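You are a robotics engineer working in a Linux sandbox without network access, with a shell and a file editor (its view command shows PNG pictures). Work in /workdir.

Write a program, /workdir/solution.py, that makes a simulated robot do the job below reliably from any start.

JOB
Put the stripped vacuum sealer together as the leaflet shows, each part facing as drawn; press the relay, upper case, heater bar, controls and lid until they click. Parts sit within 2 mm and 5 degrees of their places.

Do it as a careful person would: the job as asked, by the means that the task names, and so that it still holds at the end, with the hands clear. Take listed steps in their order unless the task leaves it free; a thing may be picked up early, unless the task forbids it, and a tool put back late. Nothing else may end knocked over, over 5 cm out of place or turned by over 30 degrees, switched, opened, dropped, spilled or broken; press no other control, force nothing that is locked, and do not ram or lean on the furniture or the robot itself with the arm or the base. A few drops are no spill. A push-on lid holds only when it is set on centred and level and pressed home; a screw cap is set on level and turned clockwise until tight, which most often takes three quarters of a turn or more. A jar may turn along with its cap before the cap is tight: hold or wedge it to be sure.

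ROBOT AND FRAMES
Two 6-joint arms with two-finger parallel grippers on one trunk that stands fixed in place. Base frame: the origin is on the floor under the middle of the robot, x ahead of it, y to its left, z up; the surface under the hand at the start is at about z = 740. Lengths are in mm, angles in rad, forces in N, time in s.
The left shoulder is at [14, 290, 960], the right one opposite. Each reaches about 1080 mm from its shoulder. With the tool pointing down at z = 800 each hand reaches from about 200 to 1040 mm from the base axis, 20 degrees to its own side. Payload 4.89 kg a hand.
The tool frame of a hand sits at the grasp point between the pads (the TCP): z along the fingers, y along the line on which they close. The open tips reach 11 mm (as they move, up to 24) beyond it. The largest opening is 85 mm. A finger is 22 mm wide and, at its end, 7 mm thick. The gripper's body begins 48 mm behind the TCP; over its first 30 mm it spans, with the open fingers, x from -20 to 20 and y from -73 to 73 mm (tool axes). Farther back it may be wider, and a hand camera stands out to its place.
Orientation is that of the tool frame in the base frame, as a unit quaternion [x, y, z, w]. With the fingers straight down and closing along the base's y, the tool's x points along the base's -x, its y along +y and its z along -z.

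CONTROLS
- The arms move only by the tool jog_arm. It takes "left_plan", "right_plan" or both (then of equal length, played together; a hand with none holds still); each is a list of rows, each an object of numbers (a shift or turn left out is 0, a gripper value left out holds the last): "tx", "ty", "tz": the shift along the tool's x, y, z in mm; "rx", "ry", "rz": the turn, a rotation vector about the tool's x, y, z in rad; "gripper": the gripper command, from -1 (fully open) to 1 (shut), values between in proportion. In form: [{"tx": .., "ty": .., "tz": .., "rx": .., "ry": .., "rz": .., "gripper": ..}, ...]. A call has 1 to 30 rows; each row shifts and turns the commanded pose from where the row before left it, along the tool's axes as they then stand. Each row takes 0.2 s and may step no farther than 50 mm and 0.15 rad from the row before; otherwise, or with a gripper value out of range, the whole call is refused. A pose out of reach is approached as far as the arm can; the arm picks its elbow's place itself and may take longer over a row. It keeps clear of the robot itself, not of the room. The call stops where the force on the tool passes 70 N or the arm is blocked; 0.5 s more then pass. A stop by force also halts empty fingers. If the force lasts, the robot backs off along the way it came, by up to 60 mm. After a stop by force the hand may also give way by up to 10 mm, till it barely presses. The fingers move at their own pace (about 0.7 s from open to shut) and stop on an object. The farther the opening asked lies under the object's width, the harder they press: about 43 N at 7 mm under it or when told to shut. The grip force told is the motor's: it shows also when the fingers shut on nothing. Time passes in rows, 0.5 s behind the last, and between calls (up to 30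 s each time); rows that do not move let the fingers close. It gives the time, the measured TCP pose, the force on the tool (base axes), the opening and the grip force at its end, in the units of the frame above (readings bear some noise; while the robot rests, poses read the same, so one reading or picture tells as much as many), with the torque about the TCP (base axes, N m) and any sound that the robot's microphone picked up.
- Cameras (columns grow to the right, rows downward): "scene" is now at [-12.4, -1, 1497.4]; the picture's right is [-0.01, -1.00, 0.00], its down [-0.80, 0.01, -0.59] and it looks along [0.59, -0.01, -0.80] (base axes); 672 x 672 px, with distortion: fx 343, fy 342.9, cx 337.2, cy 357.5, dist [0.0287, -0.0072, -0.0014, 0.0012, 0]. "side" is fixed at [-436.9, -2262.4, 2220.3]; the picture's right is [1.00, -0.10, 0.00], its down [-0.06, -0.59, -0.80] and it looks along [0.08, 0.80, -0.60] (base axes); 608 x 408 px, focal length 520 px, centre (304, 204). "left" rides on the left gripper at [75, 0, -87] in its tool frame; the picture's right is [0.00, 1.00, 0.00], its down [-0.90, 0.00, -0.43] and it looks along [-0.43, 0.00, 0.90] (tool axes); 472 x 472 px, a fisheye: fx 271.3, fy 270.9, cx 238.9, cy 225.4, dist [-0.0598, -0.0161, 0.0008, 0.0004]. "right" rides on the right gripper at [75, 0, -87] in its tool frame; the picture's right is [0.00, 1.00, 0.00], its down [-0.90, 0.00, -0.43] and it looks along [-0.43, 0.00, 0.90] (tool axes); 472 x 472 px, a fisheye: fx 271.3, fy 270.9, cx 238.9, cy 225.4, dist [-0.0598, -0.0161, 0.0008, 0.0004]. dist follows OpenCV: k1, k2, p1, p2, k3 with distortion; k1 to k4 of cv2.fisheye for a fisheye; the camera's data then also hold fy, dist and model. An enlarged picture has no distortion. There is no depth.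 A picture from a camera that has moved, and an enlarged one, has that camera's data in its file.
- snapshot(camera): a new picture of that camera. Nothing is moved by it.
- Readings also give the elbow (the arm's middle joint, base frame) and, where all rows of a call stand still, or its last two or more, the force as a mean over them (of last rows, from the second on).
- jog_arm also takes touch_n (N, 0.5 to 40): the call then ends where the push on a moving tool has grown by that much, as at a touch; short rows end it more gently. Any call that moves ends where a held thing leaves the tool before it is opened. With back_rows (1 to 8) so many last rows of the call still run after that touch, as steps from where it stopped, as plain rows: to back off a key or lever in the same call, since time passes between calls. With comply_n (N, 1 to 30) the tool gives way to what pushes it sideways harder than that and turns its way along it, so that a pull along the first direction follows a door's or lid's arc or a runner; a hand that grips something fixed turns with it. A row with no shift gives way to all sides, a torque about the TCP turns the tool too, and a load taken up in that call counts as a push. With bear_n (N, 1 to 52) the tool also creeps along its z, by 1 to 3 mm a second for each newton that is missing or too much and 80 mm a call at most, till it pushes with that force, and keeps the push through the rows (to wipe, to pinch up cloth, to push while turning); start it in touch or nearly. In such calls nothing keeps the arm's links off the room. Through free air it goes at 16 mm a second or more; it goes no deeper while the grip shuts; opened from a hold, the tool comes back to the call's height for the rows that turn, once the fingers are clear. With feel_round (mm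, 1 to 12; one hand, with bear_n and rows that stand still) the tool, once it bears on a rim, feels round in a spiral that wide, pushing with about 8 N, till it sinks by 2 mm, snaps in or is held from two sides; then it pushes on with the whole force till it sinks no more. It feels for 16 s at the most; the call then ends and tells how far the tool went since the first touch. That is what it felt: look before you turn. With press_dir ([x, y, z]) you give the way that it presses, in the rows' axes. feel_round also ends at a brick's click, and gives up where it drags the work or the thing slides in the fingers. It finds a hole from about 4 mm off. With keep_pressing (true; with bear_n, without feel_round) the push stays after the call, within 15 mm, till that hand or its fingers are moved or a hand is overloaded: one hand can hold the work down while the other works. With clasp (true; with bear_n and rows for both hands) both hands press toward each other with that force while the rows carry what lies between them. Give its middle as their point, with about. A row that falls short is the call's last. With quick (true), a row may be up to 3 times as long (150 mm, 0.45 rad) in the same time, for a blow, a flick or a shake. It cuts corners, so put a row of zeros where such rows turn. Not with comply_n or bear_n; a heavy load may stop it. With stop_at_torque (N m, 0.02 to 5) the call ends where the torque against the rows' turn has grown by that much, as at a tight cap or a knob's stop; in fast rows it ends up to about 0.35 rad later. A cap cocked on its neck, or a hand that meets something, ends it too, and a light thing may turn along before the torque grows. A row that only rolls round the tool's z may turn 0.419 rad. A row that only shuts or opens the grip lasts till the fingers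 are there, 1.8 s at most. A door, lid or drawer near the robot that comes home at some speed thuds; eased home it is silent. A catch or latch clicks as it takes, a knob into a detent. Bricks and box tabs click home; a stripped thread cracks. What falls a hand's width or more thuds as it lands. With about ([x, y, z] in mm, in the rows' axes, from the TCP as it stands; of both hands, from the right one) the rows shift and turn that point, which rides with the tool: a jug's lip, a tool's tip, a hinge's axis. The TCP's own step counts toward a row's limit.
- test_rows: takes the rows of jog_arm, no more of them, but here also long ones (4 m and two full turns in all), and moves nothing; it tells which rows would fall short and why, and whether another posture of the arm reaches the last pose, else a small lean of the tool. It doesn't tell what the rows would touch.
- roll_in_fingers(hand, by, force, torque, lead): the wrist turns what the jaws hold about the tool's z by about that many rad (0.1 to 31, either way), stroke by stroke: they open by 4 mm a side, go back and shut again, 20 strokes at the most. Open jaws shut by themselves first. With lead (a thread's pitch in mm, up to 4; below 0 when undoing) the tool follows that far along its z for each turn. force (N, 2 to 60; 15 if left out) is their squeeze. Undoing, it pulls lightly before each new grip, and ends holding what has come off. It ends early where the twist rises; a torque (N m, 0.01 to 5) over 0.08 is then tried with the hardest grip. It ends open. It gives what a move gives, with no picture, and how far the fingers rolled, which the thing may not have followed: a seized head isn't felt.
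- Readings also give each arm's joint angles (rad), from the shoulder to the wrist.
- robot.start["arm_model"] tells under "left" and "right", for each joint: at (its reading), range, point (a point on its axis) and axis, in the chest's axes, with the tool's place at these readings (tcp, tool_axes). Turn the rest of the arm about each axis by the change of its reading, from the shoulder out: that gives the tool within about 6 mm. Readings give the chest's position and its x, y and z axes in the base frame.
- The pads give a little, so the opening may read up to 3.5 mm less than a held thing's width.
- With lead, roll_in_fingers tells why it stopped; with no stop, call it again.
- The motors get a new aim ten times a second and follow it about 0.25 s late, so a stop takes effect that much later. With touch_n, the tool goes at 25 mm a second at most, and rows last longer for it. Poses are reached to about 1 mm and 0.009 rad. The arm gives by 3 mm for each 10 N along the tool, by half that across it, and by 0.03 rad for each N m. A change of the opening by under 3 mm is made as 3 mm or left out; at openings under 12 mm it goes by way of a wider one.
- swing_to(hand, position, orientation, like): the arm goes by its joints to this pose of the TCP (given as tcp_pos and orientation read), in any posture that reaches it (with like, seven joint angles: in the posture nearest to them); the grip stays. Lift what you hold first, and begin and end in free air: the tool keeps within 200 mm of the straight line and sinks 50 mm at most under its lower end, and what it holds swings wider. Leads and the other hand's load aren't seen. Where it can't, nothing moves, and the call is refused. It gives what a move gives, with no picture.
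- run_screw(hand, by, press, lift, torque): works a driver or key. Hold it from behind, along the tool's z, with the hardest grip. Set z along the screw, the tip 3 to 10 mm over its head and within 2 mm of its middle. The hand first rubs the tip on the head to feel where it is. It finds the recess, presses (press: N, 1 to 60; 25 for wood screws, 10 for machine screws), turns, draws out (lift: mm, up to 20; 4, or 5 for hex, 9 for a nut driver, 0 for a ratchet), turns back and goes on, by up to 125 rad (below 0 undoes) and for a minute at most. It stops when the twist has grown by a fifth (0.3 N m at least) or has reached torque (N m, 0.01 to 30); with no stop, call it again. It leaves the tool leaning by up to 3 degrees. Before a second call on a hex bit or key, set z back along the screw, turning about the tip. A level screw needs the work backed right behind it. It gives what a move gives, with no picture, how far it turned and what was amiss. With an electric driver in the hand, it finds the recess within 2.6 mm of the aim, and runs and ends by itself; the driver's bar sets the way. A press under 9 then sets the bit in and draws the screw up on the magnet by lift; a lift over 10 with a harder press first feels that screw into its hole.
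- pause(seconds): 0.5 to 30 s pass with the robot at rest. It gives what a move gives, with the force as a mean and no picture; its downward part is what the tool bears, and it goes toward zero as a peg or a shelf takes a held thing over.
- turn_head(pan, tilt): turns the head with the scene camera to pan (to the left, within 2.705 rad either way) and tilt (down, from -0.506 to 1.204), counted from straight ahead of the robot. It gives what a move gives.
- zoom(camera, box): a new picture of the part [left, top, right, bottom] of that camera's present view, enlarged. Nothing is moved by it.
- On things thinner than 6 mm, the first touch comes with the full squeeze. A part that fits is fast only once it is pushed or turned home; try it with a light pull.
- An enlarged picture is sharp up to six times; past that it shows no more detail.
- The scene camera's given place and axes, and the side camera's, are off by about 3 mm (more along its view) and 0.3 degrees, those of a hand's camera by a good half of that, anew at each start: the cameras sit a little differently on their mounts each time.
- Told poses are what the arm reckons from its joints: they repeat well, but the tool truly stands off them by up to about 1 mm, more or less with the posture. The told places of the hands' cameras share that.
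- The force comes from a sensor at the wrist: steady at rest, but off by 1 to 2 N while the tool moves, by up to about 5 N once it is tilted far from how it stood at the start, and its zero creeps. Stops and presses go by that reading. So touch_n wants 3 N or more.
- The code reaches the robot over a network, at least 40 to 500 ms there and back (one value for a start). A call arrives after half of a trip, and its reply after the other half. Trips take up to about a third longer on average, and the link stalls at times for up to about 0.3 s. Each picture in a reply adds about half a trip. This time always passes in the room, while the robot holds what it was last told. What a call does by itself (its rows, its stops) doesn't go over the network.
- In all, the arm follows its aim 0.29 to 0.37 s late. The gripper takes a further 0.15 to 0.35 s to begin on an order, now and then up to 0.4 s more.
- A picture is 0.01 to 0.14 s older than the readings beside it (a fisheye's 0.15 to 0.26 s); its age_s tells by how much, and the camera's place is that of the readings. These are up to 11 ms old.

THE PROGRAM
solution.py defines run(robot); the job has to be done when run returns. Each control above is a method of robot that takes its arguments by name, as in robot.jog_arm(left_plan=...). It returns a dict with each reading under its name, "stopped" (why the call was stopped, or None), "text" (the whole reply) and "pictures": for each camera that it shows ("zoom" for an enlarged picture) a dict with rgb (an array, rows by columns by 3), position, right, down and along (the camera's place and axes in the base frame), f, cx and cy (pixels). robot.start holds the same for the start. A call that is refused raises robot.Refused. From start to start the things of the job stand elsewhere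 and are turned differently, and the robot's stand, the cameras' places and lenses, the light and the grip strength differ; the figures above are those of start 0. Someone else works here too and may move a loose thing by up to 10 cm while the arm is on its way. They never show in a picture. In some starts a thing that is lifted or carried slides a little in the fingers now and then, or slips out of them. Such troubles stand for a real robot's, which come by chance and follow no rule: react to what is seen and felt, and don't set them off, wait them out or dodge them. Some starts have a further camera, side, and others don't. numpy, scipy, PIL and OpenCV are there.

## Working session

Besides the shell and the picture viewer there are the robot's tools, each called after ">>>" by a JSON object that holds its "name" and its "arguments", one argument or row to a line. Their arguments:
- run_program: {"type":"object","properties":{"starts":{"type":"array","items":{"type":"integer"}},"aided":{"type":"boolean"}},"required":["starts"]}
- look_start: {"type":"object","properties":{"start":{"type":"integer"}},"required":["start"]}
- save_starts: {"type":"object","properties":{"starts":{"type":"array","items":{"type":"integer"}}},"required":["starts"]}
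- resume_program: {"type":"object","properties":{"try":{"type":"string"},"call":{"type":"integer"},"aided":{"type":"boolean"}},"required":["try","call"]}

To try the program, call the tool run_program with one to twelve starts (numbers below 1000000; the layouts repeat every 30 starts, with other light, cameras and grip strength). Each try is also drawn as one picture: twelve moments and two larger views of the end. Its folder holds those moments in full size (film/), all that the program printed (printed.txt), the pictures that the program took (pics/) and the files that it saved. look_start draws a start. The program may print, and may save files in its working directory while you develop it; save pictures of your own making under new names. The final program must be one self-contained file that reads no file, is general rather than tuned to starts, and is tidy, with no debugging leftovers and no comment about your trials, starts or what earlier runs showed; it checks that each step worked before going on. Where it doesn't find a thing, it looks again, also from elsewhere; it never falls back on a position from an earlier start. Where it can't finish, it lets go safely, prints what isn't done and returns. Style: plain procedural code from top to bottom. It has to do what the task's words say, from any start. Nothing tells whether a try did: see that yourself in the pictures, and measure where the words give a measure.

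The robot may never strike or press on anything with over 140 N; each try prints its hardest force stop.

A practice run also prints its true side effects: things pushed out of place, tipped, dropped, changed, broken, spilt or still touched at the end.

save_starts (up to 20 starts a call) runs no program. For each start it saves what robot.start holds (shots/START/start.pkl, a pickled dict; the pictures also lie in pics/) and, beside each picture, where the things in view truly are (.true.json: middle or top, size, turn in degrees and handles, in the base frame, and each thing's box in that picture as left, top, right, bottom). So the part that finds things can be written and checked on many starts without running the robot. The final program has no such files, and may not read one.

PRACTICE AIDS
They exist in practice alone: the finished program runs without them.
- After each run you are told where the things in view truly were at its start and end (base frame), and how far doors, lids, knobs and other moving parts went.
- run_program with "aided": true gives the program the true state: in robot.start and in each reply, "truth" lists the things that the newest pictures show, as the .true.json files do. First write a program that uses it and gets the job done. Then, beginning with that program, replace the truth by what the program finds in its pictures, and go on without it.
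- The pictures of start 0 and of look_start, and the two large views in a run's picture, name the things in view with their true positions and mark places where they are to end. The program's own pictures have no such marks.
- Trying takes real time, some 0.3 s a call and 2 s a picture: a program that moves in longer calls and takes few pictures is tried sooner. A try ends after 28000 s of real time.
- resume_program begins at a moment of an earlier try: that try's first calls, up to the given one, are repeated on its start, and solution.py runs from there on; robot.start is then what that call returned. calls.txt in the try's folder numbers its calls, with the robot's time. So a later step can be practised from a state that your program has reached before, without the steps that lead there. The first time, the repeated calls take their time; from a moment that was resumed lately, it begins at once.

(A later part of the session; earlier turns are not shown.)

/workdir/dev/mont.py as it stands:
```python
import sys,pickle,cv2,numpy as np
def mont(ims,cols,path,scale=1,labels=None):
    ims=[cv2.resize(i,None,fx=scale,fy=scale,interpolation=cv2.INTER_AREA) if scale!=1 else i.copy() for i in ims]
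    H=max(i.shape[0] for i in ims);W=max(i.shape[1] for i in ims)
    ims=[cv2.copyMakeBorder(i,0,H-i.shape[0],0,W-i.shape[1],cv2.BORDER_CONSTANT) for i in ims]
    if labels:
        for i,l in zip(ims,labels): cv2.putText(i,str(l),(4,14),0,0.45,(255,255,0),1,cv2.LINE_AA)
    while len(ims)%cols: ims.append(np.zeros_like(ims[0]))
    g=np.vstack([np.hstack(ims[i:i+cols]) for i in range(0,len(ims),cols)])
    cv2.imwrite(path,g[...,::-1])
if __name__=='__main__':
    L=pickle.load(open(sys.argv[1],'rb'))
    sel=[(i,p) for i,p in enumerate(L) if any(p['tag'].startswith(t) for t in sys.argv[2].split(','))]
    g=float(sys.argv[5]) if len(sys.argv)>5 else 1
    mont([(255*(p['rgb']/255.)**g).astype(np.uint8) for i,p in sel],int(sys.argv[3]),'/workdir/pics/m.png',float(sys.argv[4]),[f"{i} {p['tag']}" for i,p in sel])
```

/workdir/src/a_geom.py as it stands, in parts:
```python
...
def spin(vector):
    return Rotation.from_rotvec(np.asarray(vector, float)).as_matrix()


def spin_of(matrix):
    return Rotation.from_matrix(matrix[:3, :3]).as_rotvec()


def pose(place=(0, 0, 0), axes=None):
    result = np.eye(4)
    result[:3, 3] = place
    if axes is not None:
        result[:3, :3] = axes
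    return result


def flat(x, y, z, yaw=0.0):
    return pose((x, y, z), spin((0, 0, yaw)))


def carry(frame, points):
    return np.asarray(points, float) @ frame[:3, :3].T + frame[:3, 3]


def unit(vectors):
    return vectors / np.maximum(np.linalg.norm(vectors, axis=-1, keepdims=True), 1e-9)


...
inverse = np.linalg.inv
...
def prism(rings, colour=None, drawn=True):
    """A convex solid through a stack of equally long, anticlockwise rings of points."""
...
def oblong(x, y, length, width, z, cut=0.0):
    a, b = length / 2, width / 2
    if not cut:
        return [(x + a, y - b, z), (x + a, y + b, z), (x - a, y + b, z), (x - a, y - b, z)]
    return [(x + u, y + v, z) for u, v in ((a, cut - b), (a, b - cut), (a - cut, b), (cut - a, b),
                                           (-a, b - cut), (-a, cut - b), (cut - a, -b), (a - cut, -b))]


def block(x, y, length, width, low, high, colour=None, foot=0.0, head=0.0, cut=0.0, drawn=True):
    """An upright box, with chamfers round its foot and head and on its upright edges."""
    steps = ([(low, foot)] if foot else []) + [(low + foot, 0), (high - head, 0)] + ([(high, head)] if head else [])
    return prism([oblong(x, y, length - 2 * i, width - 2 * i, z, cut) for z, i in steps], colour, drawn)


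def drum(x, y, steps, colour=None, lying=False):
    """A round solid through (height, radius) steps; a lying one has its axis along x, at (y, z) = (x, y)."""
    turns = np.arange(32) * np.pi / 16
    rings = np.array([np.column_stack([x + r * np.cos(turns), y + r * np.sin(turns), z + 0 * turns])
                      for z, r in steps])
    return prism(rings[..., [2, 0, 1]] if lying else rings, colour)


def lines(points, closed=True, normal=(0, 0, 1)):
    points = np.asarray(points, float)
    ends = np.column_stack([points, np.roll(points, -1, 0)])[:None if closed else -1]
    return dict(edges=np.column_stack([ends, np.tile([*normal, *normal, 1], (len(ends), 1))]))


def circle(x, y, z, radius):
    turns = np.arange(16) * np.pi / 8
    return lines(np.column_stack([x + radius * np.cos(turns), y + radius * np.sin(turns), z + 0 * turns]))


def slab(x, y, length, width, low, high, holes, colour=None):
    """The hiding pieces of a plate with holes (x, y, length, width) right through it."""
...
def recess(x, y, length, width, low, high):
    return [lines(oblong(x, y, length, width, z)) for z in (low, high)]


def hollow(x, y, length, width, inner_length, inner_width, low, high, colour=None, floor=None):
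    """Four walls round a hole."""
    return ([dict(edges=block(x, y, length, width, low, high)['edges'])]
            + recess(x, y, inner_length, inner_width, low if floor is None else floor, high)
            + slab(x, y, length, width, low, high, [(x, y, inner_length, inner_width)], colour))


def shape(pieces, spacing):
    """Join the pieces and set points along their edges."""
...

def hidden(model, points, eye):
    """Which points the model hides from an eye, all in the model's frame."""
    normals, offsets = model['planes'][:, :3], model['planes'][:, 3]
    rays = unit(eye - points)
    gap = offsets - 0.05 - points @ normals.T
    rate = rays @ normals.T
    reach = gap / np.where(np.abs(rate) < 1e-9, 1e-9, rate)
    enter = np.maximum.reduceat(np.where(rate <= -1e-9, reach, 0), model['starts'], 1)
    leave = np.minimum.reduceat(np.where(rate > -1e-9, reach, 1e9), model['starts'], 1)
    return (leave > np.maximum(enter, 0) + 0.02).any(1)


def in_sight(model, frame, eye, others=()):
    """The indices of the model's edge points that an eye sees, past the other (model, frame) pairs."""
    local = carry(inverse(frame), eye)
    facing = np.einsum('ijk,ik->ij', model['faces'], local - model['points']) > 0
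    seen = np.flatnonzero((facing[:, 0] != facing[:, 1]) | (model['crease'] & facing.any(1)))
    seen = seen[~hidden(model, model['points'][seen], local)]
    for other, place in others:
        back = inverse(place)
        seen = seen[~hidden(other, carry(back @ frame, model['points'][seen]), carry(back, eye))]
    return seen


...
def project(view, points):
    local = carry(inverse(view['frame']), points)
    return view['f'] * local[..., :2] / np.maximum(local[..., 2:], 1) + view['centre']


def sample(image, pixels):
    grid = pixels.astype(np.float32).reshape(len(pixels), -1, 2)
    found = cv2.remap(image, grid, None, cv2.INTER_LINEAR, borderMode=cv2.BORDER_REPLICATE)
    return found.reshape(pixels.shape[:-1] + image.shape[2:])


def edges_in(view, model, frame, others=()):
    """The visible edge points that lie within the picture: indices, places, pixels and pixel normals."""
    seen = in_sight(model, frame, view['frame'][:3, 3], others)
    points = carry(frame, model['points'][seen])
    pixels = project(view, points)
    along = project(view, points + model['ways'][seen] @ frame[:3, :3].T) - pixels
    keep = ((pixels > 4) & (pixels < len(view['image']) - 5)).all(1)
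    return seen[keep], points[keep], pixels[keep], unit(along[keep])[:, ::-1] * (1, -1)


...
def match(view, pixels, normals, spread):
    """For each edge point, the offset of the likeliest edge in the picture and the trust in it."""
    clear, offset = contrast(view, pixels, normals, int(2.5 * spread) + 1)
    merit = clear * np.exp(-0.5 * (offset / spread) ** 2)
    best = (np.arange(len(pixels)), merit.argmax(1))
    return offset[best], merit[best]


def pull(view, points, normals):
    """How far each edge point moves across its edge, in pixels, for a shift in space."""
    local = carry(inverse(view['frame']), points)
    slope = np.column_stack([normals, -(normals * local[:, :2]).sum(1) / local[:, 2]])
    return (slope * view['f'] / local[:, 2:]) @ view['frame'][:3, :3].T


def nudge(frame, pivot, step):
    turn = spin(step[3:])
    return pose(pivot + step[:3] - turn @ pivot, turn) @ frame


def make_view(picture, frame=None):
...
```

View /workdir/pics/m.png

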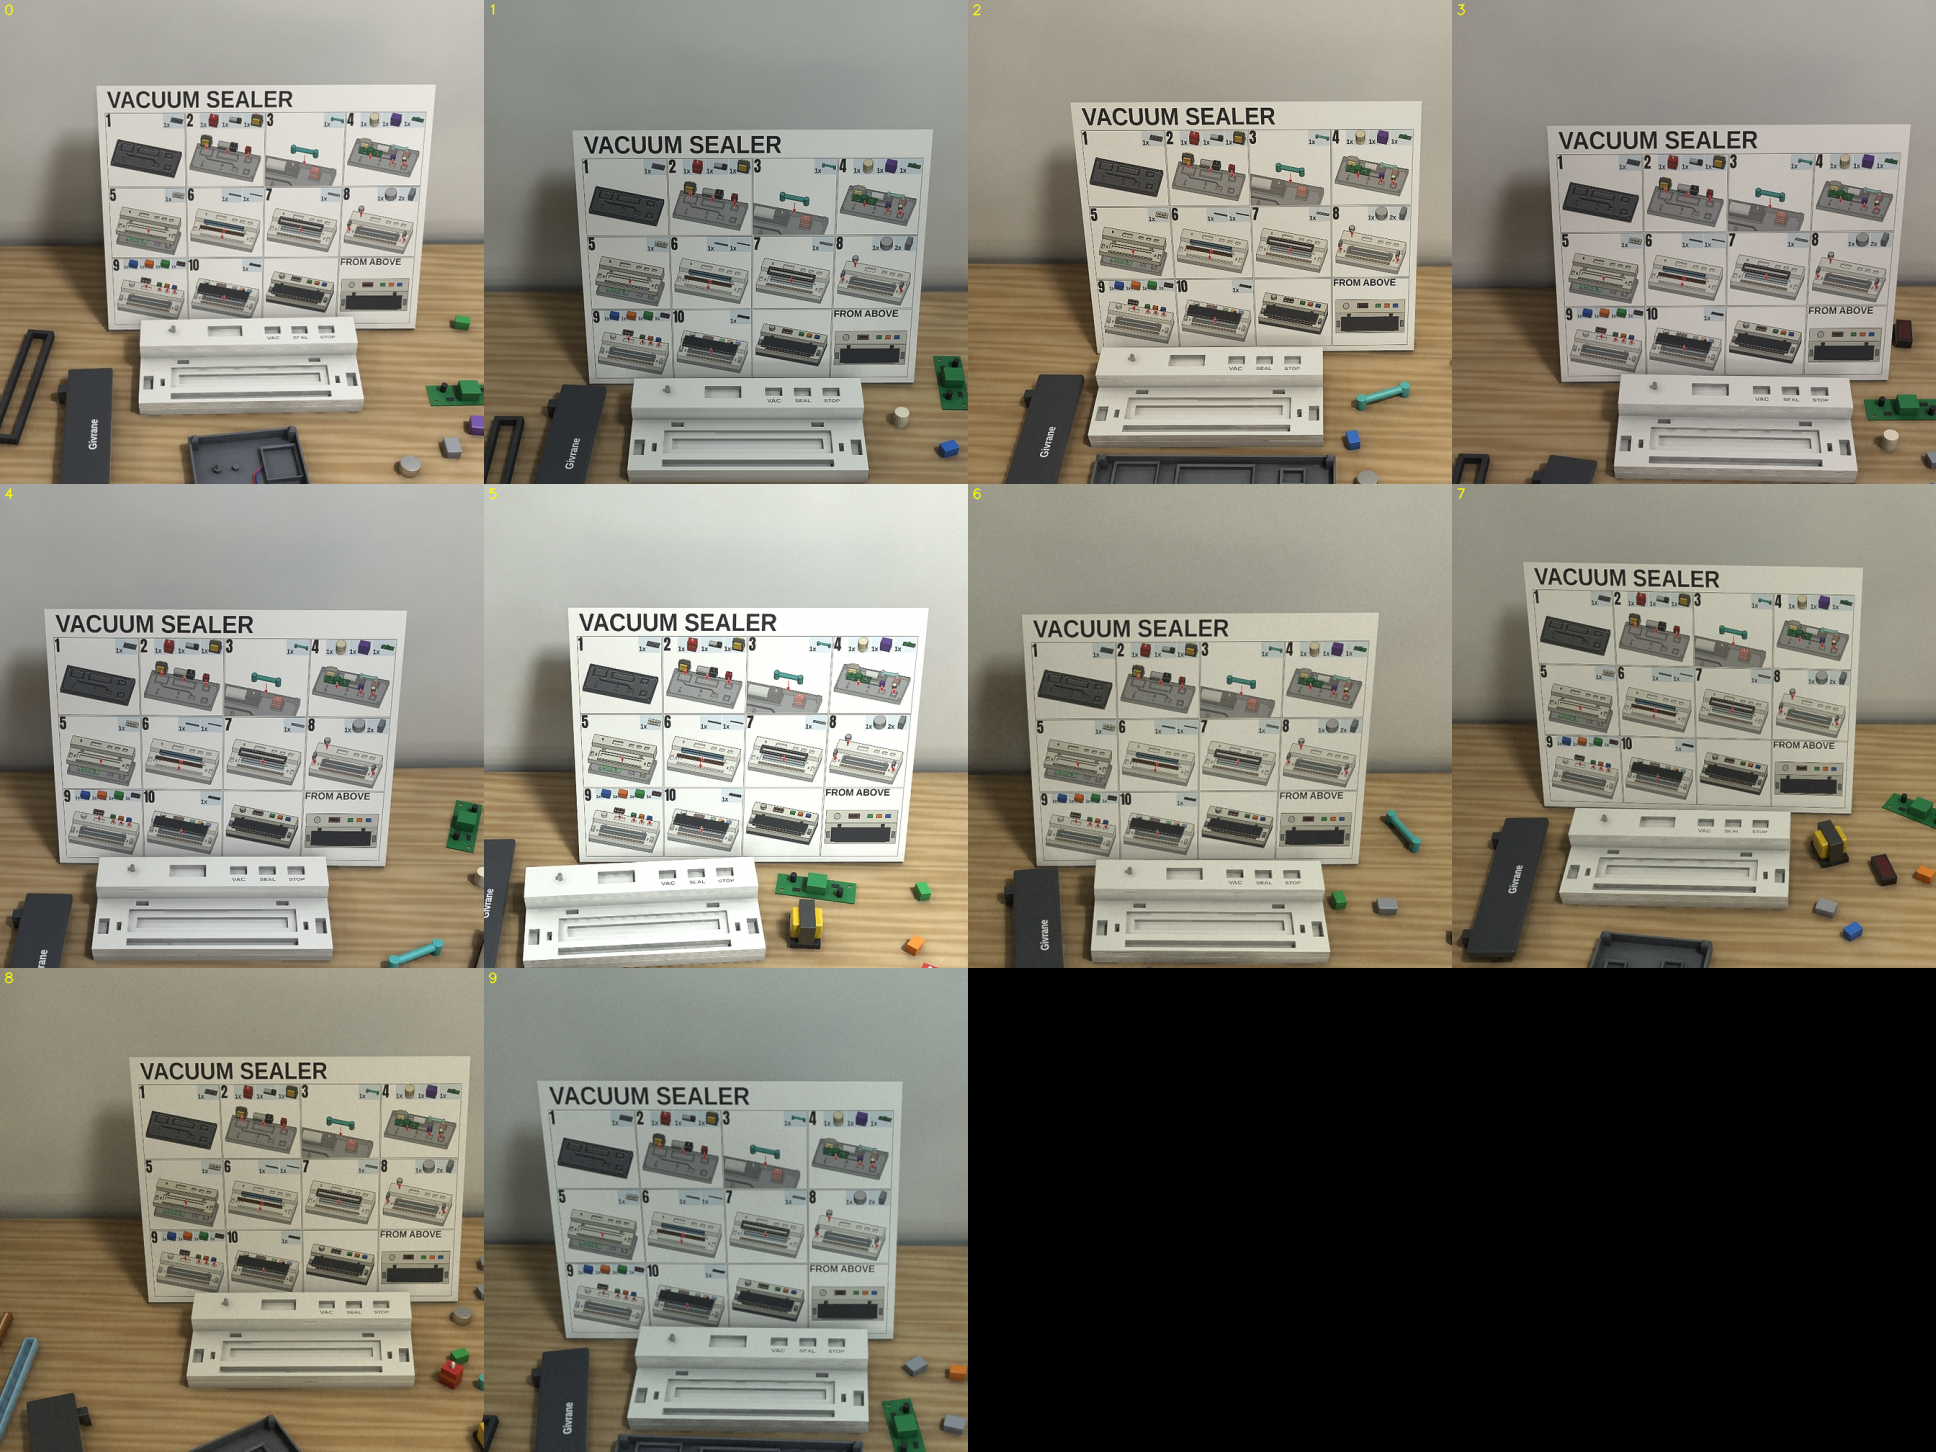

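View /workdir/pics/n.png

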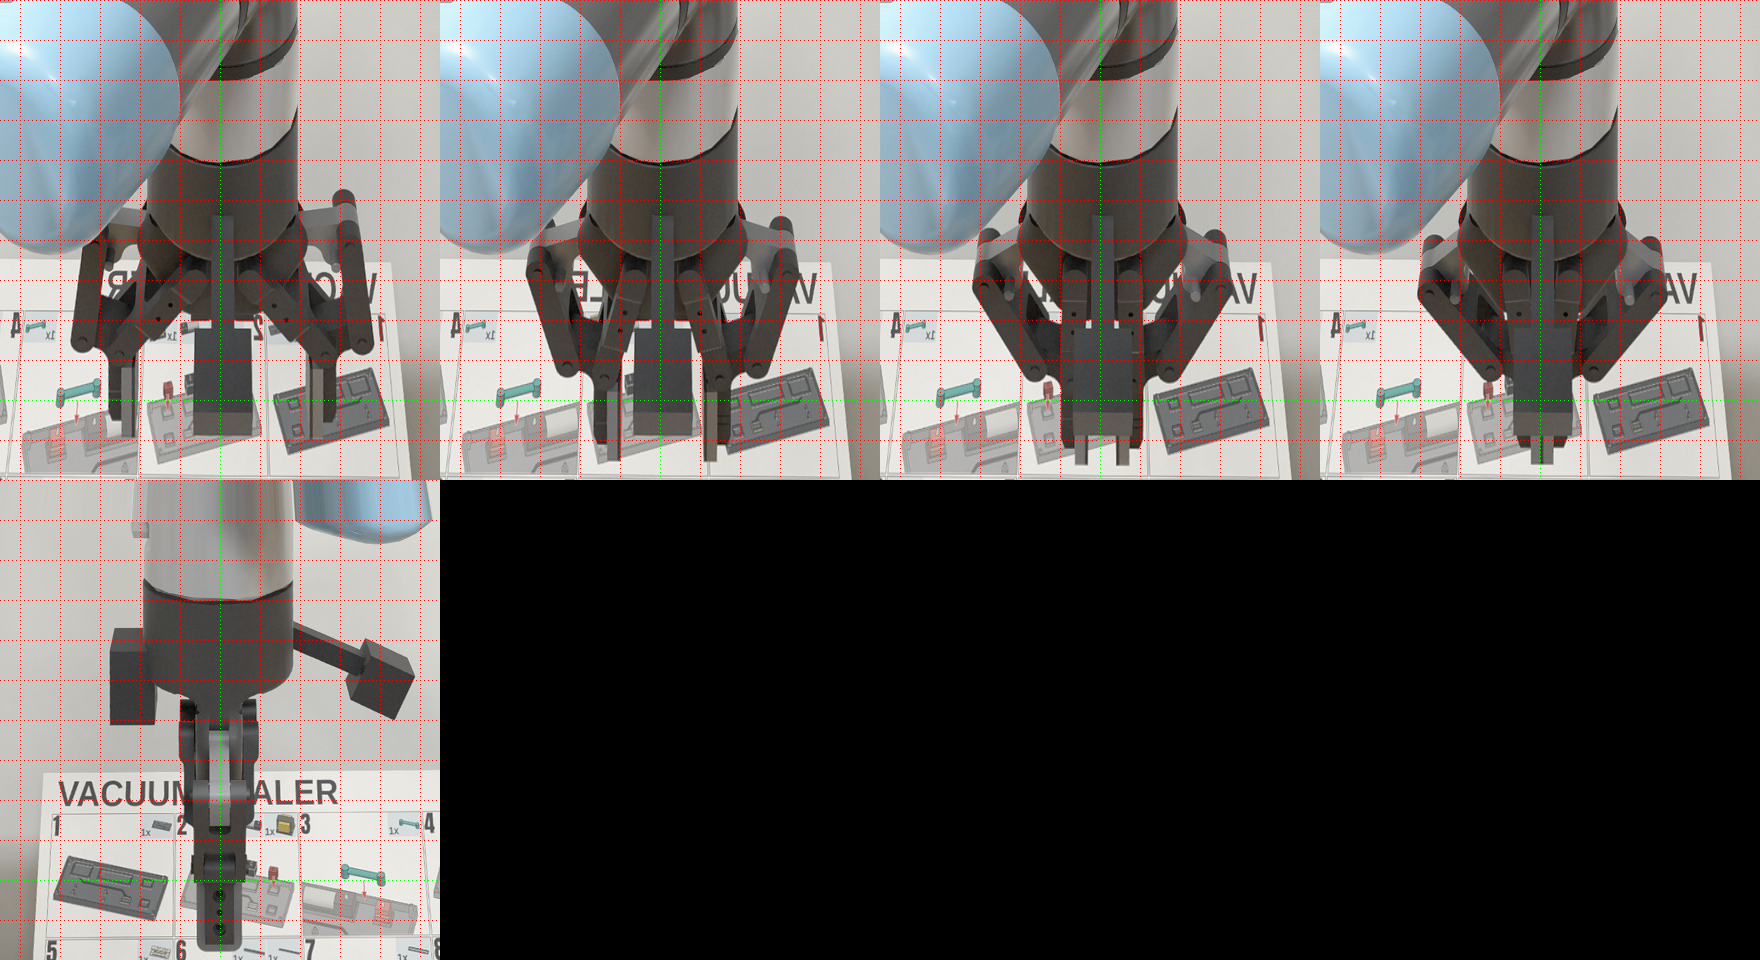

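```bash
cd /workdir && cat > src/b_parts.py <<'E'


# ---------------------------------------------------------------- the sealer's parts
# Each part has its origin in the middle of its foot. In a case, x runs to the right and y to the rear.

FLOOR, DECK, RIDGE = 6.0, 22.0, 42.0
POCKETS = [(-94, 40, 46, 36), (0, 40, 84, 28), (90, 40, 22, 18), (100, -25, 18, 18), (48, -25, 20, 15)]
RIDGE_HOLES = [(-30, 42, 44.8, 20.8)] + [(x, 42, 20.8, 14.8) for x in (32, 67, 102)]
DECK_HOLES = [(0, -55, 200.8, 10.8)] + [(s * x, y, a, b) for s in (-1, 1) for x, y, a, b in
                                        ((85, 7, 15, 7), (111, -30, 5.8, 12.8), (129, -30, 12.8, 24.8))]


def lower_case():
    pieces = hollow(0, 0, 280, 132, 274.4, 126.4, 0, 20, 'dark', FLOOR) + [
        block(0, 0, 280, 132, 0, FLOOR, 'dark', drawn=False)]
    for x, y, length, width in POCKETS:
        pieces += [dict(edges=block(x, y, length + 6.8, width + 6.8, FLOOR, 12)['edges']),
                   lines(oblong(x, y, length + 3, width + 3, 12)),
                   *recess(x, y, length + 0.8, width + 0.8, FLOOR, 11),
                   *slab(x, y, length + 6.8, width + 6.8, FLOOR, 11.5, [(x, y, length + 2, width + 2)],
                         'white' if x == 48 else 'dark')]
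    for s in (-1, 1):
        pieces += [drum(-52 + 42 * s, -25 + 11 * s, [(FLOOR, 4.8), (11, 4.8)], 'dark'),
                   drum(-52 + 42 * s, -25 + 11 * s, [(11, 2), (17, 2), (19, 0.6)], 'dark'),
                   drum(-52 + 42 * s, -25 - 11 * s, [(FLOOR, 3.8), (11, 3.8)], 'dark')]
        pieces += [prism([oblong(133 * s, y, a, a, z) for a, z in ((8, FLOOR), (8, 23), (3, 28))], 'dark')
                   for y in (-59, 59)]
    return pieces


def upper_case():
    outline = [(-66, 0), (-66, DECK), (15, DECK), (15, RIDGE), (66, RIDGE), (66, 0)]
    gasket, tray = (0, -21, 200.8, 36.8), (0, -21, 180.8, 16.8)
    pieces = [block(0, 0, 280, 132, 0, DECK - 10, 'white', drawn=False), lines(oblong(0, 0, 280, 132, 0)),
              drum(-97, 42, [(RIDGE, 3), (51, 3), (52, 2)], 'white')]
    pieces += [lines([(140 * s, y, z) for y, z in outline], False, (0.7 * s, 0, 0.7)) for s in (-1, 1)]
    pieces += [lines([(-140, y, z), (140, y, z)], False) for y, z in outline[1:-1]]
    pieces += [edge for hole in RIDGE_HOLES for edge in recess(*hole, RIDGE - 6, RIDGE)]
    pieces += [edge for hole in DECK_HOLES for edge in recess(*hole, DECK - 8, DECK)]
    return (pieces + recess(*gasket, DECK - 4, DECK) + recess(*tray, DECK - 10, DECK - 4)
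            + slab(0, 0, 280, 132, DECK - 10, DECK - 4, DECK_HOLES + [tray], 'white')
            + slab(0, 0, 280, 132, DECK - 4, DECK, DECK_HOLES + [gasket], 'white')
            + slab(0, 40.5, 280, 51, DECK, RIDGE, RIDGE_HOLES, 'white')
            + [block(0, 40.5, 280, 51, DECK, RIDGE - 6, 'white', drawn=False)])


def nipple(x, low):
    return drum(x, 0, [(low, 2.5), (34, 2.5), (35, 1.5)])


def both(make):
    return make(-1) + make(1)


def lid():
    return [block(0, 0, 232, 56, 15, 23, 'dark', 0.6, 0.6, 0.6)] + both(lambda s: [
        block(85 * s, 34, 14, 12, 12, 20.5, 'dark', head=0.6, cut=0.6),
        block(85 * s, 35.5, 14, 6, 0, 12, 'dark', 1), block(111 * s, -1.5, 5, 12, 0, 15, 'dark', 1)])


SHAPES = {
    'lower case': lower_case(),
    'upper case': upper_case(),
    'valve': [block(0, 0, 22, 18, 0, 26.5, 'red', 1.2), block(0, 0, 22.2, 18.2, 11.5, 17, 'orange'), nipple(0, 26.5)],
    'pump': [block(0, 0, 84, 28, 0, 5, 'black', 1.2), block(27, 0, 30, 27.6, 5, 27, 'black', head=0.6),
             drum(0, 17.3, [(-38.6, 12.4), (12, 12.4)], 'metal', True), nipple(30, 27)],
    'transformer': [block(0, 0, 46, 36, 0, 8.5, 'black', 1.2), block(0, 0, 46, 17.6, 8.5, 38, 'dark'),
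                    block(0, 0, 29.4, 35.6, 9, 33, 'yellow', 1.3, 1.3, 1.3)],
    'pipe': [drum(0, 12, [(-30, 5), (30, 5)], 'teal', True)] + both(
        lambda s: [drum(30 * s, 0, [(0, 6.5), (17, 6.5)], 'teal')]),
    'filter': [drum(0, 0, [(0, 7.8), (1.2, 9), (20, 9)], 'cream')],
    'relay': [block(0, 0, 20, 15, 0, 20, 'purple', 1.2)],
    'board': [block(0, 0, 100, 36, 0, 1.6, 'green'), block(0, 0, 24, 24, 1.6, 16, 'green')] + both(lambda s: [
        circle(42 * s, 11 * s, 1.6, 2.5), drum(30 * s, -8 * s, [(1.6, 4), (12.6, 4)], 'black'),
        block(24 * s, 8 * s, 10, 6, 1.6, 2.4, 'black')]),
    'tray': hollow(0, 0, 180, 16, 174.6, 10.6, 0, 14, 'sky', 2) + [block(0, 0, 178, 14, 0, 2, 'sky', drawn=False)],
    'heater': [block(0, 0, 200, 10, 0, 12, 'brown', 0.8), block(0, 0, 194, 2.8, 12, 12.1)],
    'gasket': hollow(0, 0, 200, 36, 186, 22, 0, 12, 'black'),
    'knob': [drum(0, 0, [(0, 10.8), (1.2, 12), (14, 12)], 'metal')],
    'catch': [block(0, 0, 12, 24, 0, 18, 'grey', 1.2)],
    'display': [block(0, 0, 44, 20, 0, 14, 'black', 1.2), block(0, 0, 36, 14, 14, 14.1, 'wine')],
    'green key': [block(0, 0, 20, 14, 0, 14, 'green', 1.2)],
    'orange key': [block(0, 0, 20, 14, 0, 14, 'orange', 1.2)],
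    'blue key': [block(0, 0, 20, 14, 0, 14, 'blue', 1.2)],
    'lid': lid(),
}
E
cat > dev/c1.py <<'E'
import sys,pickle,json,time
sys.path.insert(0,'/workdir/dev')
exec(open('/workdir/src/a_geom.py').read()+open('/workdir/src/b_parts.py').read())
from mont import mont
np.set_printoptions(precision=2,suppress=True,linewidth=200)
def mosaic(tiles,f=1300):
    low=np.min([(0.5-np.array([t['cx'],t['cy']]))*f/t['f'] for t in tiles],0);high=np.max([(671-np.array([t['cx'],t['cy']]))*f/t['f'] for t in tiles],0)
    size=tuple(int(v) for v in high-low);canvas=np.zeros(size[::-1]+(3,),np.float32);filled=np.zeros(size[::-1],np.float32)
    for t in tiles:
        k=f/t['f'];M=np.column_stack([np.eye(2)*k,-(np.array([t['cx'],t['cy']])-.5)*k-low])
        im=cv2.warpAffine(t['rgb'].astype(np.float32),M,size);m=cv2.warpAffine(np.ones((672,672),np.float32),M,size)>.999
        o=m&(filled>0)
        if o.sum()>500:
            g=np.median(canvas[o],0)/np.median(im[o],0);print(g,end=' ')
        canvas[m]=im[m];filled[m]=1
    print()
    return dict(tiles[0],rgb=canvas.clip(0,255).astype('u1'),f=f,cx=.5-low[0],cy=.5-low[1])
if __name__=='__main__':
    ims=[]
    for s in (0,5,8,9):
        L=pickle.load(open(f'runs/007_start{s}/log.pkl','rb'))
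        T=[p for p in L if p['tag']=='tile'];print([round(t['f']) for t in T])
        m=mosaic(T);ims.append(m['rgb'])
    mont(ims,2,'pics/m.png',.38)
E
python3 dev/c1.py
```

```text
[1382, 1371, 1374, 1384, 1381, 1371, 1373, 1382]
[1.01 1.01 1.01] [1. 1. 1.] [1. 1. 1.] [1. 1. 1.] [1. 1. 1.] [1. 1. 1.] [1. 1. 1.] 
[1365, 1358, 1358, 1366, 1364, 1357, 1357, 1366]
[1. 1. 1.] [1.   1.01 1.  ] [1.01 0.98 0.99] [1. 1. 1.] [1. 1. 1.] [1. 1. 1.] [1. 1. 1.] 
[1377, 1370, 1370, 1379, 1377, 1369, 1369, 1378]
[1. 1. 1.] [1. 1. 1.] [1. 1. 1.] [1. 1. 1.] [1. 1. 1.] [1. 1. 1.] [1. 1. 1.] 
[1382, 1374, 1374, 1383, 1381, 1373, 1373, 1382]
[1. 1. 1.] [1. 1. 1.] [1. 1. 1.] [1. 1. 1.] [1. 1. 1.] [1. 1. 1.] [1. 1. 1.] 
```

View /workdir/pics/m.png

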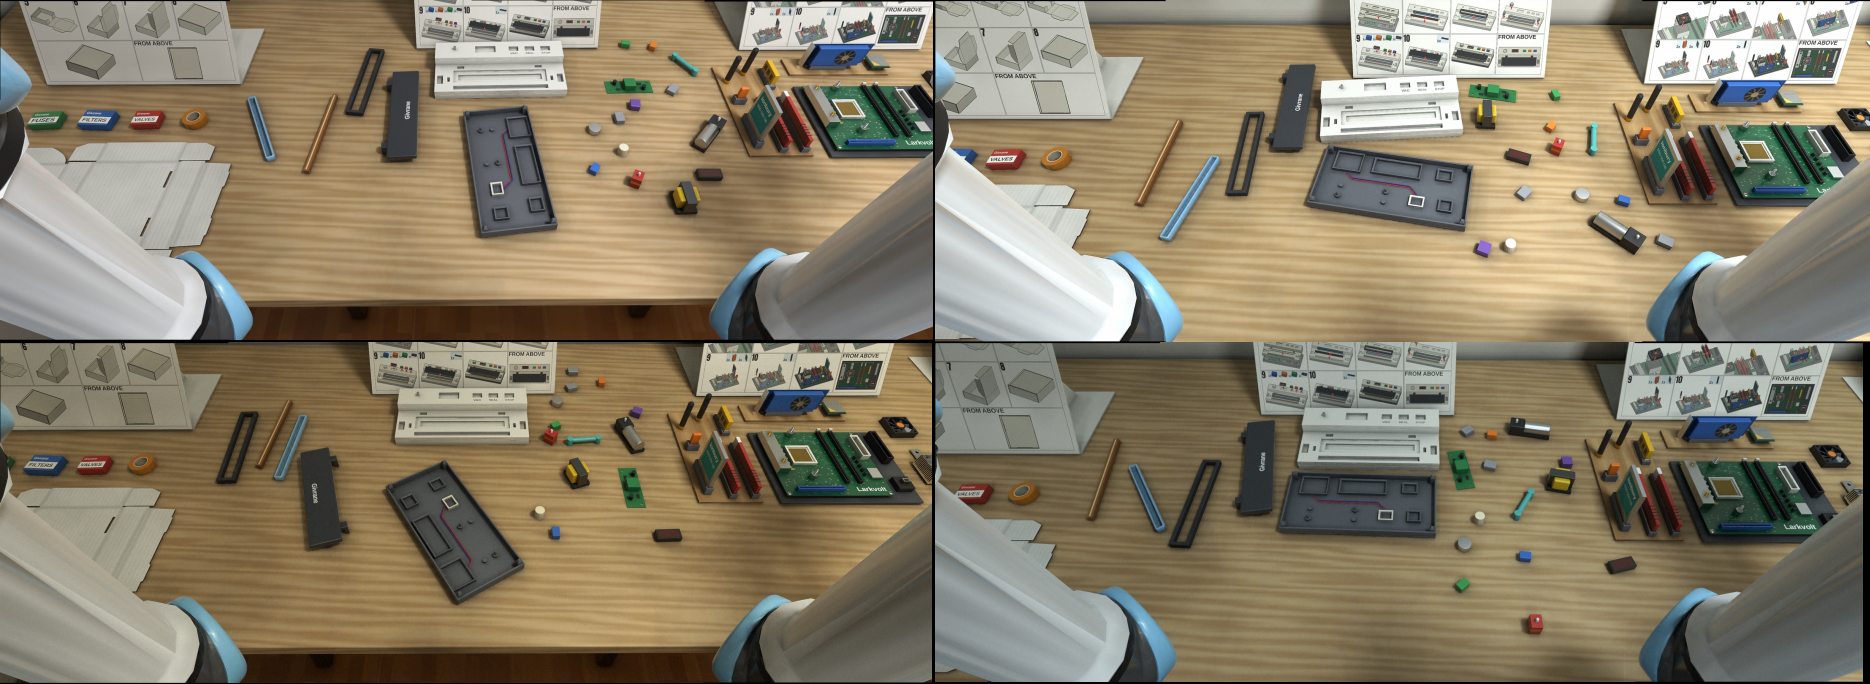

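```bash
cd /workdir && python3 - <<'E'
s=open('src/a_geom.py').read()
a=s.index('def hidden(');b=s.index('def in_sight(')
s=s[:a]+'''def strike(model, origins, rays, swell=0.0):
    """How far each ray runs before it enters each solid of the model; infinite where it misses."""
    normals, offsets = model['planes'][:, :3], model['planes'][:, 3]
    rate = rays @ normals.T
    reach = (offsets + swell - origins @ normals.T) / np.where(np.abs(rate) < 1e-9, 1e-9, rate)
    enter = np.maximum(np.maximum.reduceat(np.where(rate <= -1e-9, reach, 0), model['starts'], 1), 0)
    leave = np.minimum.reduceat(np.where(rate > -1e-9, reach, 1e9), model['starts'], 1)
    return np.where(leave > enter + 0.02, enter, np.inf)


def hidden(model, frame, points, eye):
    back = inverse(frame)
    points = carry(back, points)
    return np.isfinite(strike(model, points, unit(carry(back, eye) - points), -0.05)).any(1)


'''+s[b:]
a=s.index('    seen = seen[~hidden(model, model[');b=s.index('    return seen\n')
s=s[:a]+'''    for other, place in [(model, frame), *others]:
        seen = seen[~hidden(other, place, carry(frame, model['points'][seen]), eye)]
'''+s[b:]
s=s.replace("keep = ((pixels > 4) & (pixels < len(view['image']) - 5)).all(1)","keep = within(view, pixels)")
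s=s.replace("def edges_in(",'''def within(view, pixels):
    return ((pixels > 4) & (pixels < np.array(view['image'].shape[1::-1]) - 5)).all(-1)


def edges_in(''')
s+='''

def pixel_size(view, point):
    return carry(inverse(view['frame']), point)[2] / view['f']


def fit(views, model, frame, doubt, spreads, others=(), axes=np.eye(3)):
    """Draw a pose onto the pictures' edges. Doubt is how far it may shift along and turn about the axes.
    Gives the pose and the share of its edges that the pictures bear out."""
    first, merit = frame, 0.0
    basis = np.kron(np.eye(2), axes)
    stiffness = basis @ np.diag(np.asarray(doubt, float) ** -2) @ basis.T
    for spread in spreads:
        pivot = carry(frame, model['middle'])
        normal = stiffness.copy()
        drive = stiffness @ np.r_[carry(first, model['middle']) - pivot, spin_of(first @ inverse(frame))]
        merits, weights = [], []
        for view in views:
            seen, points, pixels, normals = edges_in(view, model, frame, others)
            if len(seen) < 4:
                continue
            size = pixel_size(view, points.mean(0))
            blur = max(spread / size, 1.1)
            offsets, trust = match(view, pixels, normals, blur)
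            rows = pull(view, points, normals)
            rows = np.column_stack([rows, np.cross(points - pivot, rows)])
            weight = trust * model['weight'][seen] / blur ** 2
            normal += rows.T @ (rows * weight[:, None])
            drive += rows.T @ (weight * offsets)
            merits.append(trust)
            weights.append(model['weight'][seen])
        if not merits:
            return frame, 0.0
        merit = float(np.average(np.concatenate(merits), weights=np.concatenate(weights)))
        frame = nudge(frame, pivot, np.linalg.solve(normal, drive))
    return frame, merit
'''
open('src/a_geom.py','w').write(s)
E
cat > dev/c2.py <<'E'
from c1 import *
NM={'lower case':'lower case','upper case':'upper case','transformer':'transformer','small pump':'pump','air valve':'valve','air filter':'filter','air pipe':'pipe','control board':'board','drip tray':'tray','oblong gasket':'gasket','relay':'relay','heater bar':'heater','lid catch':'catch','green key top':'green key','orange key top':'orange key'}
M={k:shape(v,max(1.5,np.ptp(np.vstack([p['corners'] for p in v if 'corners' in p]),axis=0).max()/70)) for k,v in SHAPES.items()}
def true_pose(t):
    m=M[NM[t['name']]];R=spin((0,0,np.radians(t['yaw'])))
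    if t['tilt']>45: R=R@(spin((np.pi/2,0,0)) if t['name']=='relay' else spin((0,np.pi/2,0)))
    F=pose((0,0,0),R);c=carry(F,m['corners']);F[:3,3]=[*(t['centre'][:2]-carry(F,m['middle'])[:2]),740-c[:,2].min()]
    return F
U=np.random.default_rng(0).random((600,3))-.5
if __name__=='__main__':
  st={}
  for s in range(10):
    L=pickle.load(open(f'runs/007_start{s}/log.pkl','rb'))
    v=make_view(mosaic([p for p in L if p['tag']=='tile']))
    lg=np.log(cv2.GaussianBlur(v['rgb'].astype('f4'),(0,0),1)+4)
    g=np.stack(np.meshgrid(np.arange(320,900,5),np.arange(-400,500,5),[740]),-1).reshape(-1,3)
    w=sample(lg,project(v,g))
    ft=lambda x:np.stack([x[...,0]-x[...,1],x[...,1]-x[...,2],x.mean(-1)],-1)
    w0=np.median(ft(w),0);print(s,'wood',w0,'grain',v['grain'])
    d=ft(w)-w0;st.setdefault('wood',[]).append(d[np.abs(d[:,:2]).max(1)<.2])
    out=[]
    for t in json.load(open(f'shots/{s}/pics/000_scene.true.json'))['things']:
        m=M[NM[t['name']]];F0=true_pose(t)
        best=max((fit([v],m,flat(a,b,0)@F0,[5,5,.01,1e-4,1e-4,.05],(3,2,1.5,1,.5)) for a in(-4,0,4) for b in (-4,0,4)),key=lambda r:r[1])
        F=best[0];out.append('%s %.2f'%(t['name'][:6],best[1]))
        eye=carry(inverse(F),v['frame'][:3,3]);rays=unit(m['middle']+U*m['size']-eye)
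        h=strike(m,eye[None],rays);ok=np.isfinite(strike(m,eye[None],rays,-1.)).any(1)
        px=project(v,carry(F,eye+rays*900));c=ft(sample(lg,px))-w0
        for k in np.unique(h.argmin(1)[ok]): st.setdefault((NM[t['name']],m['solids'][k]['colour']),[]).append(c[ok&(h.argmin(1)==k)])
    print(out)
  for k,x in st.items():
    x=np.vstack(x);print(k,len(x),*np.percentile(x,[10,50,90],axis=0).T)
E
sed -i "s/;print(g,end=' ')//; s/^    print()$//" dev/c1.py; cd dev && cd .. && PYTHONPATH=dev python3 dev/c2.py
```

```text
Traceback (most recent call last):
  File "/workdir/dev/c2.py", line 1, in <module>
    from c1 import *
  File "/workdir/dev/c1.py", line 3, in <module>
    exec(open('/workdir/src/a_geom.py').read()+open('/workdir/src/b_parts.py').read())
    ~~~~^^^^^^^^^^^^^^^^^^^^^^^^^^^^^^^^^^^^^^^^^^^^^^^^^^^^^^^^^^^^^^^^^^^^^^^^^^^^^^
  File "<string>", line 1, in <module>
ModuleNotFoundError: No module named 'cv2'
```

```bash
cd /workdir && time python3 dev/c2.py
```

```text
0 wood [0.16 0.29 4.9 ] grain 0.5798135831952095
['lower  0.73', 'transf 0.75', 'small  0.80', 'air va 0.90', 'air fi 0.83', 'air pi 0.89', 'contro 0.84', 'drip t 0.73', 'oblong 0.69', 'relay 0.85', 'upper  0.76', 'heater 0.97', 'lid ca 0.86', 'lid ca 0.72', 'green  0.88', 'orange 0.96']
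1 wood [0.13 0.29 4.67] grain 0.5188765399158001
['lower  0.66', 'transf 0.78', 'small  0.62', 'air va 0.91', 'air fi 0.81', 'air pi 0.89', 'contro 0.87', 'drip t 0.72', 'oblong 0.83', 'relay 0.84', 'upper  0.88', 'heater 0.94', 'lid ca 0.86', 'lid ca 0.72', 'green  0.92', 'orange 0.84']
2 wood [0.18 0.34 4.9 ] grain 0.693883752822876
['lower  0.74', 'transf 0.79', 'small  0.80', 'air va 0.78', 'air fi 0.81', 'air pi 0.91', 'contro 0.91', 'drip t 0.93', 'oblong 0.76', 'relay 0.88', 'upper  0.76', 'heater 0.95', 'lid ca 0.81', 'lid ca 0.80', 'green  0.92', 'orange 0.86']
3 wood [0.18 0.29 4.67] grain 0.6246585682034492
['lower  0.71', 'transf 0.74', 'small  0.74', 'air va 0.79', 'air fi 0.84', 'air pi 0.91', 'contro 0.83', 'drip t 0.79', 'oblong 0.87', 'relay 0.91', 'upper  0.74', 'heater 0.97', 'lid ca 0.77', 'lid ca 0.87', 'green  0.95', 'orange 0.41']
4 wood [0.14 0.27 4.8 ] grain 0.52929582670331
['lower  0.65', 'transf 0.47', 'small  0.64', 'air va 0.49', 'air fi 0.77', 'air pi 0.89', 'contro 0.70', 'drip t 0.72', 'oblong 0.87', 'relay 0.50', 'upper  0.73', 'heater 0.69', 'lid ca 0.60', 'lid ca 0.56', 'green  0.42', 'orange 0.48']
5 wood [0.12 0.28 5.05] grain 0.6645533502101898
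['lower  0.79', 'transf 0.75', 'small  0.85', 'air va 0.89', 'air fi 0.90', 'air pi 0.90', 'contro 0.91', 'drip t 0.76', 'oblong 0.69', 'relay 0.82', 'upper  0.81', 'heater 0.94', 'lid ca 0.78', 'lid ca 0.80', 'green  0.82', 'orange 0.91']
6 wood [0.16 0.36 4.7 ] grain 0.8820618748664856
['lower  0.68', 'transf 0.77', 'small  0.80', 'air va 0.88', 'air fi 0.78', 'air pi 0.85', 'contro 0.84', 'drip t 0.77', 'oblong 0.80', 'relay 0.87', 'upper  0.84', 'heater 0.95', 'lid ca 0.70', 'lid ca 0.77', 'green  0.81', 'orange 0.94']
7 wood [0.15 0.35 4.79] grain 0.7366371512413025
['lower  0.62', 'transf 0.38', 'small  0.49', 'air va 0.51', 'air fi 0.54', 'air pi 0.53', 'contro 0.48', 'drip t 0.56', 'oblong 0.75', 'relay 0.50', 'upper  0.51', 'heater 0.87', 'lid ca 0.48', 'lid ca 0.54', 'green  0.61', 'orange 0.53']
8 wood [0.18 0.39 4.73] grain 0.8814843729138374
['lower  0.70', 'transf 0.78', 'small  0.69', 'air va 0.83', 'air fi 0.84', 'air pi 0.85', 'contro 0.85', 'drip t 0.73', 'oblong 0.82', 'relay 0.87', 'upper  0.77', 'heater 0.93', 'lid ca 0.76', 'lid ca 0.73', 'green  0.87', 'orange 0.83']
9 wood [0.1  0.29 4.72] grain 0.7834700927138328
['lower  0.40', 'transf 0.43', 'small  0.48', 'air va 0.51', 'air fi 0.45', 'air pi 0.54', 'contro 0.51', 'drip t 0.67', 'oblong 0.52', 'relay 0.47', 'upper  0.55', 'heater 0.55', 'lid ca 0.47', 'lid ca 0.49', 'green  0.81', 'orange 0.65']
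wood 145199 [-0.01  0.01  0.04] [-0.03  0.02  0.05] [-0.25  0.01  0.19]
('lower case', 'dark') 5815 [-0.21 -0.2  -0.18] [-0.37 -0.35 -0.33] [-0.88 -0.38 -0.21]
('lower case', 'white') 83 [-0.2  -0.16 -0.15] [-0.34 -0.25 -0.23] [-0.59 -0.25  0.39]
('transformer', 'black') 318 [-0.15 -0.01  0.07] [-0.28 -0.06  0.26] [-1.84 -1.25 -0.17]
('transformer', 'dark') 3258 [-0.19 -0.08  0.04] [-0.31 -0.12  0.66] [-1.36 -0.58 -0.38]
('transformer', 'yellow') 2023 [-0.01  0.03  0.11] [0.15 0.97 1.28] [-1.09 -0.5  -0.01]
('pump', 'black') 2037 [-0.18 -0.15  0.01] [-0.32 -0.28 -0.02] [-1.42 -0.87 -0.6 ]
('pump', 'metal') 3194 [-0.16 -0.13 -0.  ] [-0.27 -0.23 -0.03] [-0.56 -0.09  0.21]
('pump', None) 131 [-0.16 -0.15 -0.13] [-0.29 -0.25 -0.22] [-0.76 -0.08  0.37]
('valve', 'red') 4292 [0.55 0.79 0.89] [-0.24 -0.13  0.31] [-1.07 -0.59 -0.24]
('valve', 'orange') 537 [0.16 0.58 0.67] [0.   0.55 0.78] [-1.25 -0.83 -0.63]
('valve', None) 392 [-0.09  0.19  0.8 ] [-0.25 -0.23 -0.18] [-0.46 -0.18  0.34]
('filter', 'cream') 4975 [-0.13 -0.08 -0.  ] [-0.2  -0.11  0.  ] [-0.35  0.12  0.59]
('pipe', 'teal') 4262 [-0.88 -0.81 -0.62] [-0.28 -0.26 -0.14] [-0.6   0.03  0.18]
('board', 'green') 1329 [-1.23 -0.98 -0.85] [0.16 0.2  0.3 ] [-1.22 -0.56 -0.35]
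('board', 'black') 255 [-1.   -0.47 -0.21] [-0.26  0.01  0.22] [-1.92 -1.27 -0.71]
('tray', 'sky') 3141 [-0.48 -0.43 -0.36] [-0.49 -0.45 -0.4 ] [-0.32 -0.04  0.19]
('gasket', 'black') 3002 [-0.17 -0.15 -0.07] [-0.32 -0.29 -0.18] [-1.41 -1.02 -0.78]
('relay', 'purple') 5645 [0.02 0.14 0.2 ] [-0.96 -0.87 -0.05] [-0.83 -0.1   0.02]
('upper case', 'white') 5886 [-0.16 -0.15 -0.14] [-0.27 -0.26 -0.24] [0.06 0.39 0.56]
('heater', 'brown') 4650 [0.04 0.23 0.29] [0.05 0.24 0.37] [-0.94 -0.55 -0.21]
('heater', None) 1131 [-0.02  0.01  0.18] [0.01 0.04 0.2 ] [-0.48  0.05  0.2 ]
('catch', 'grey') 11236 [-0.19 -0.17 -0.01] [-0.34 -0.31 -0.07] [-0.58  0.12  0.26]
('green key', 'green') 5585 [-0.96 -0.83 -0.46] [0.23 0.28 0.38] [-0.97 -0.39 -0.18]
('orange key', 'orange') 5516 [0.05 0.39 0.5 ] [0.03 0.53 0.78] [-0.93 -0.31 -0.03]
real	0m38.392s
user	0m59.214s
sys	0m0.495s
```

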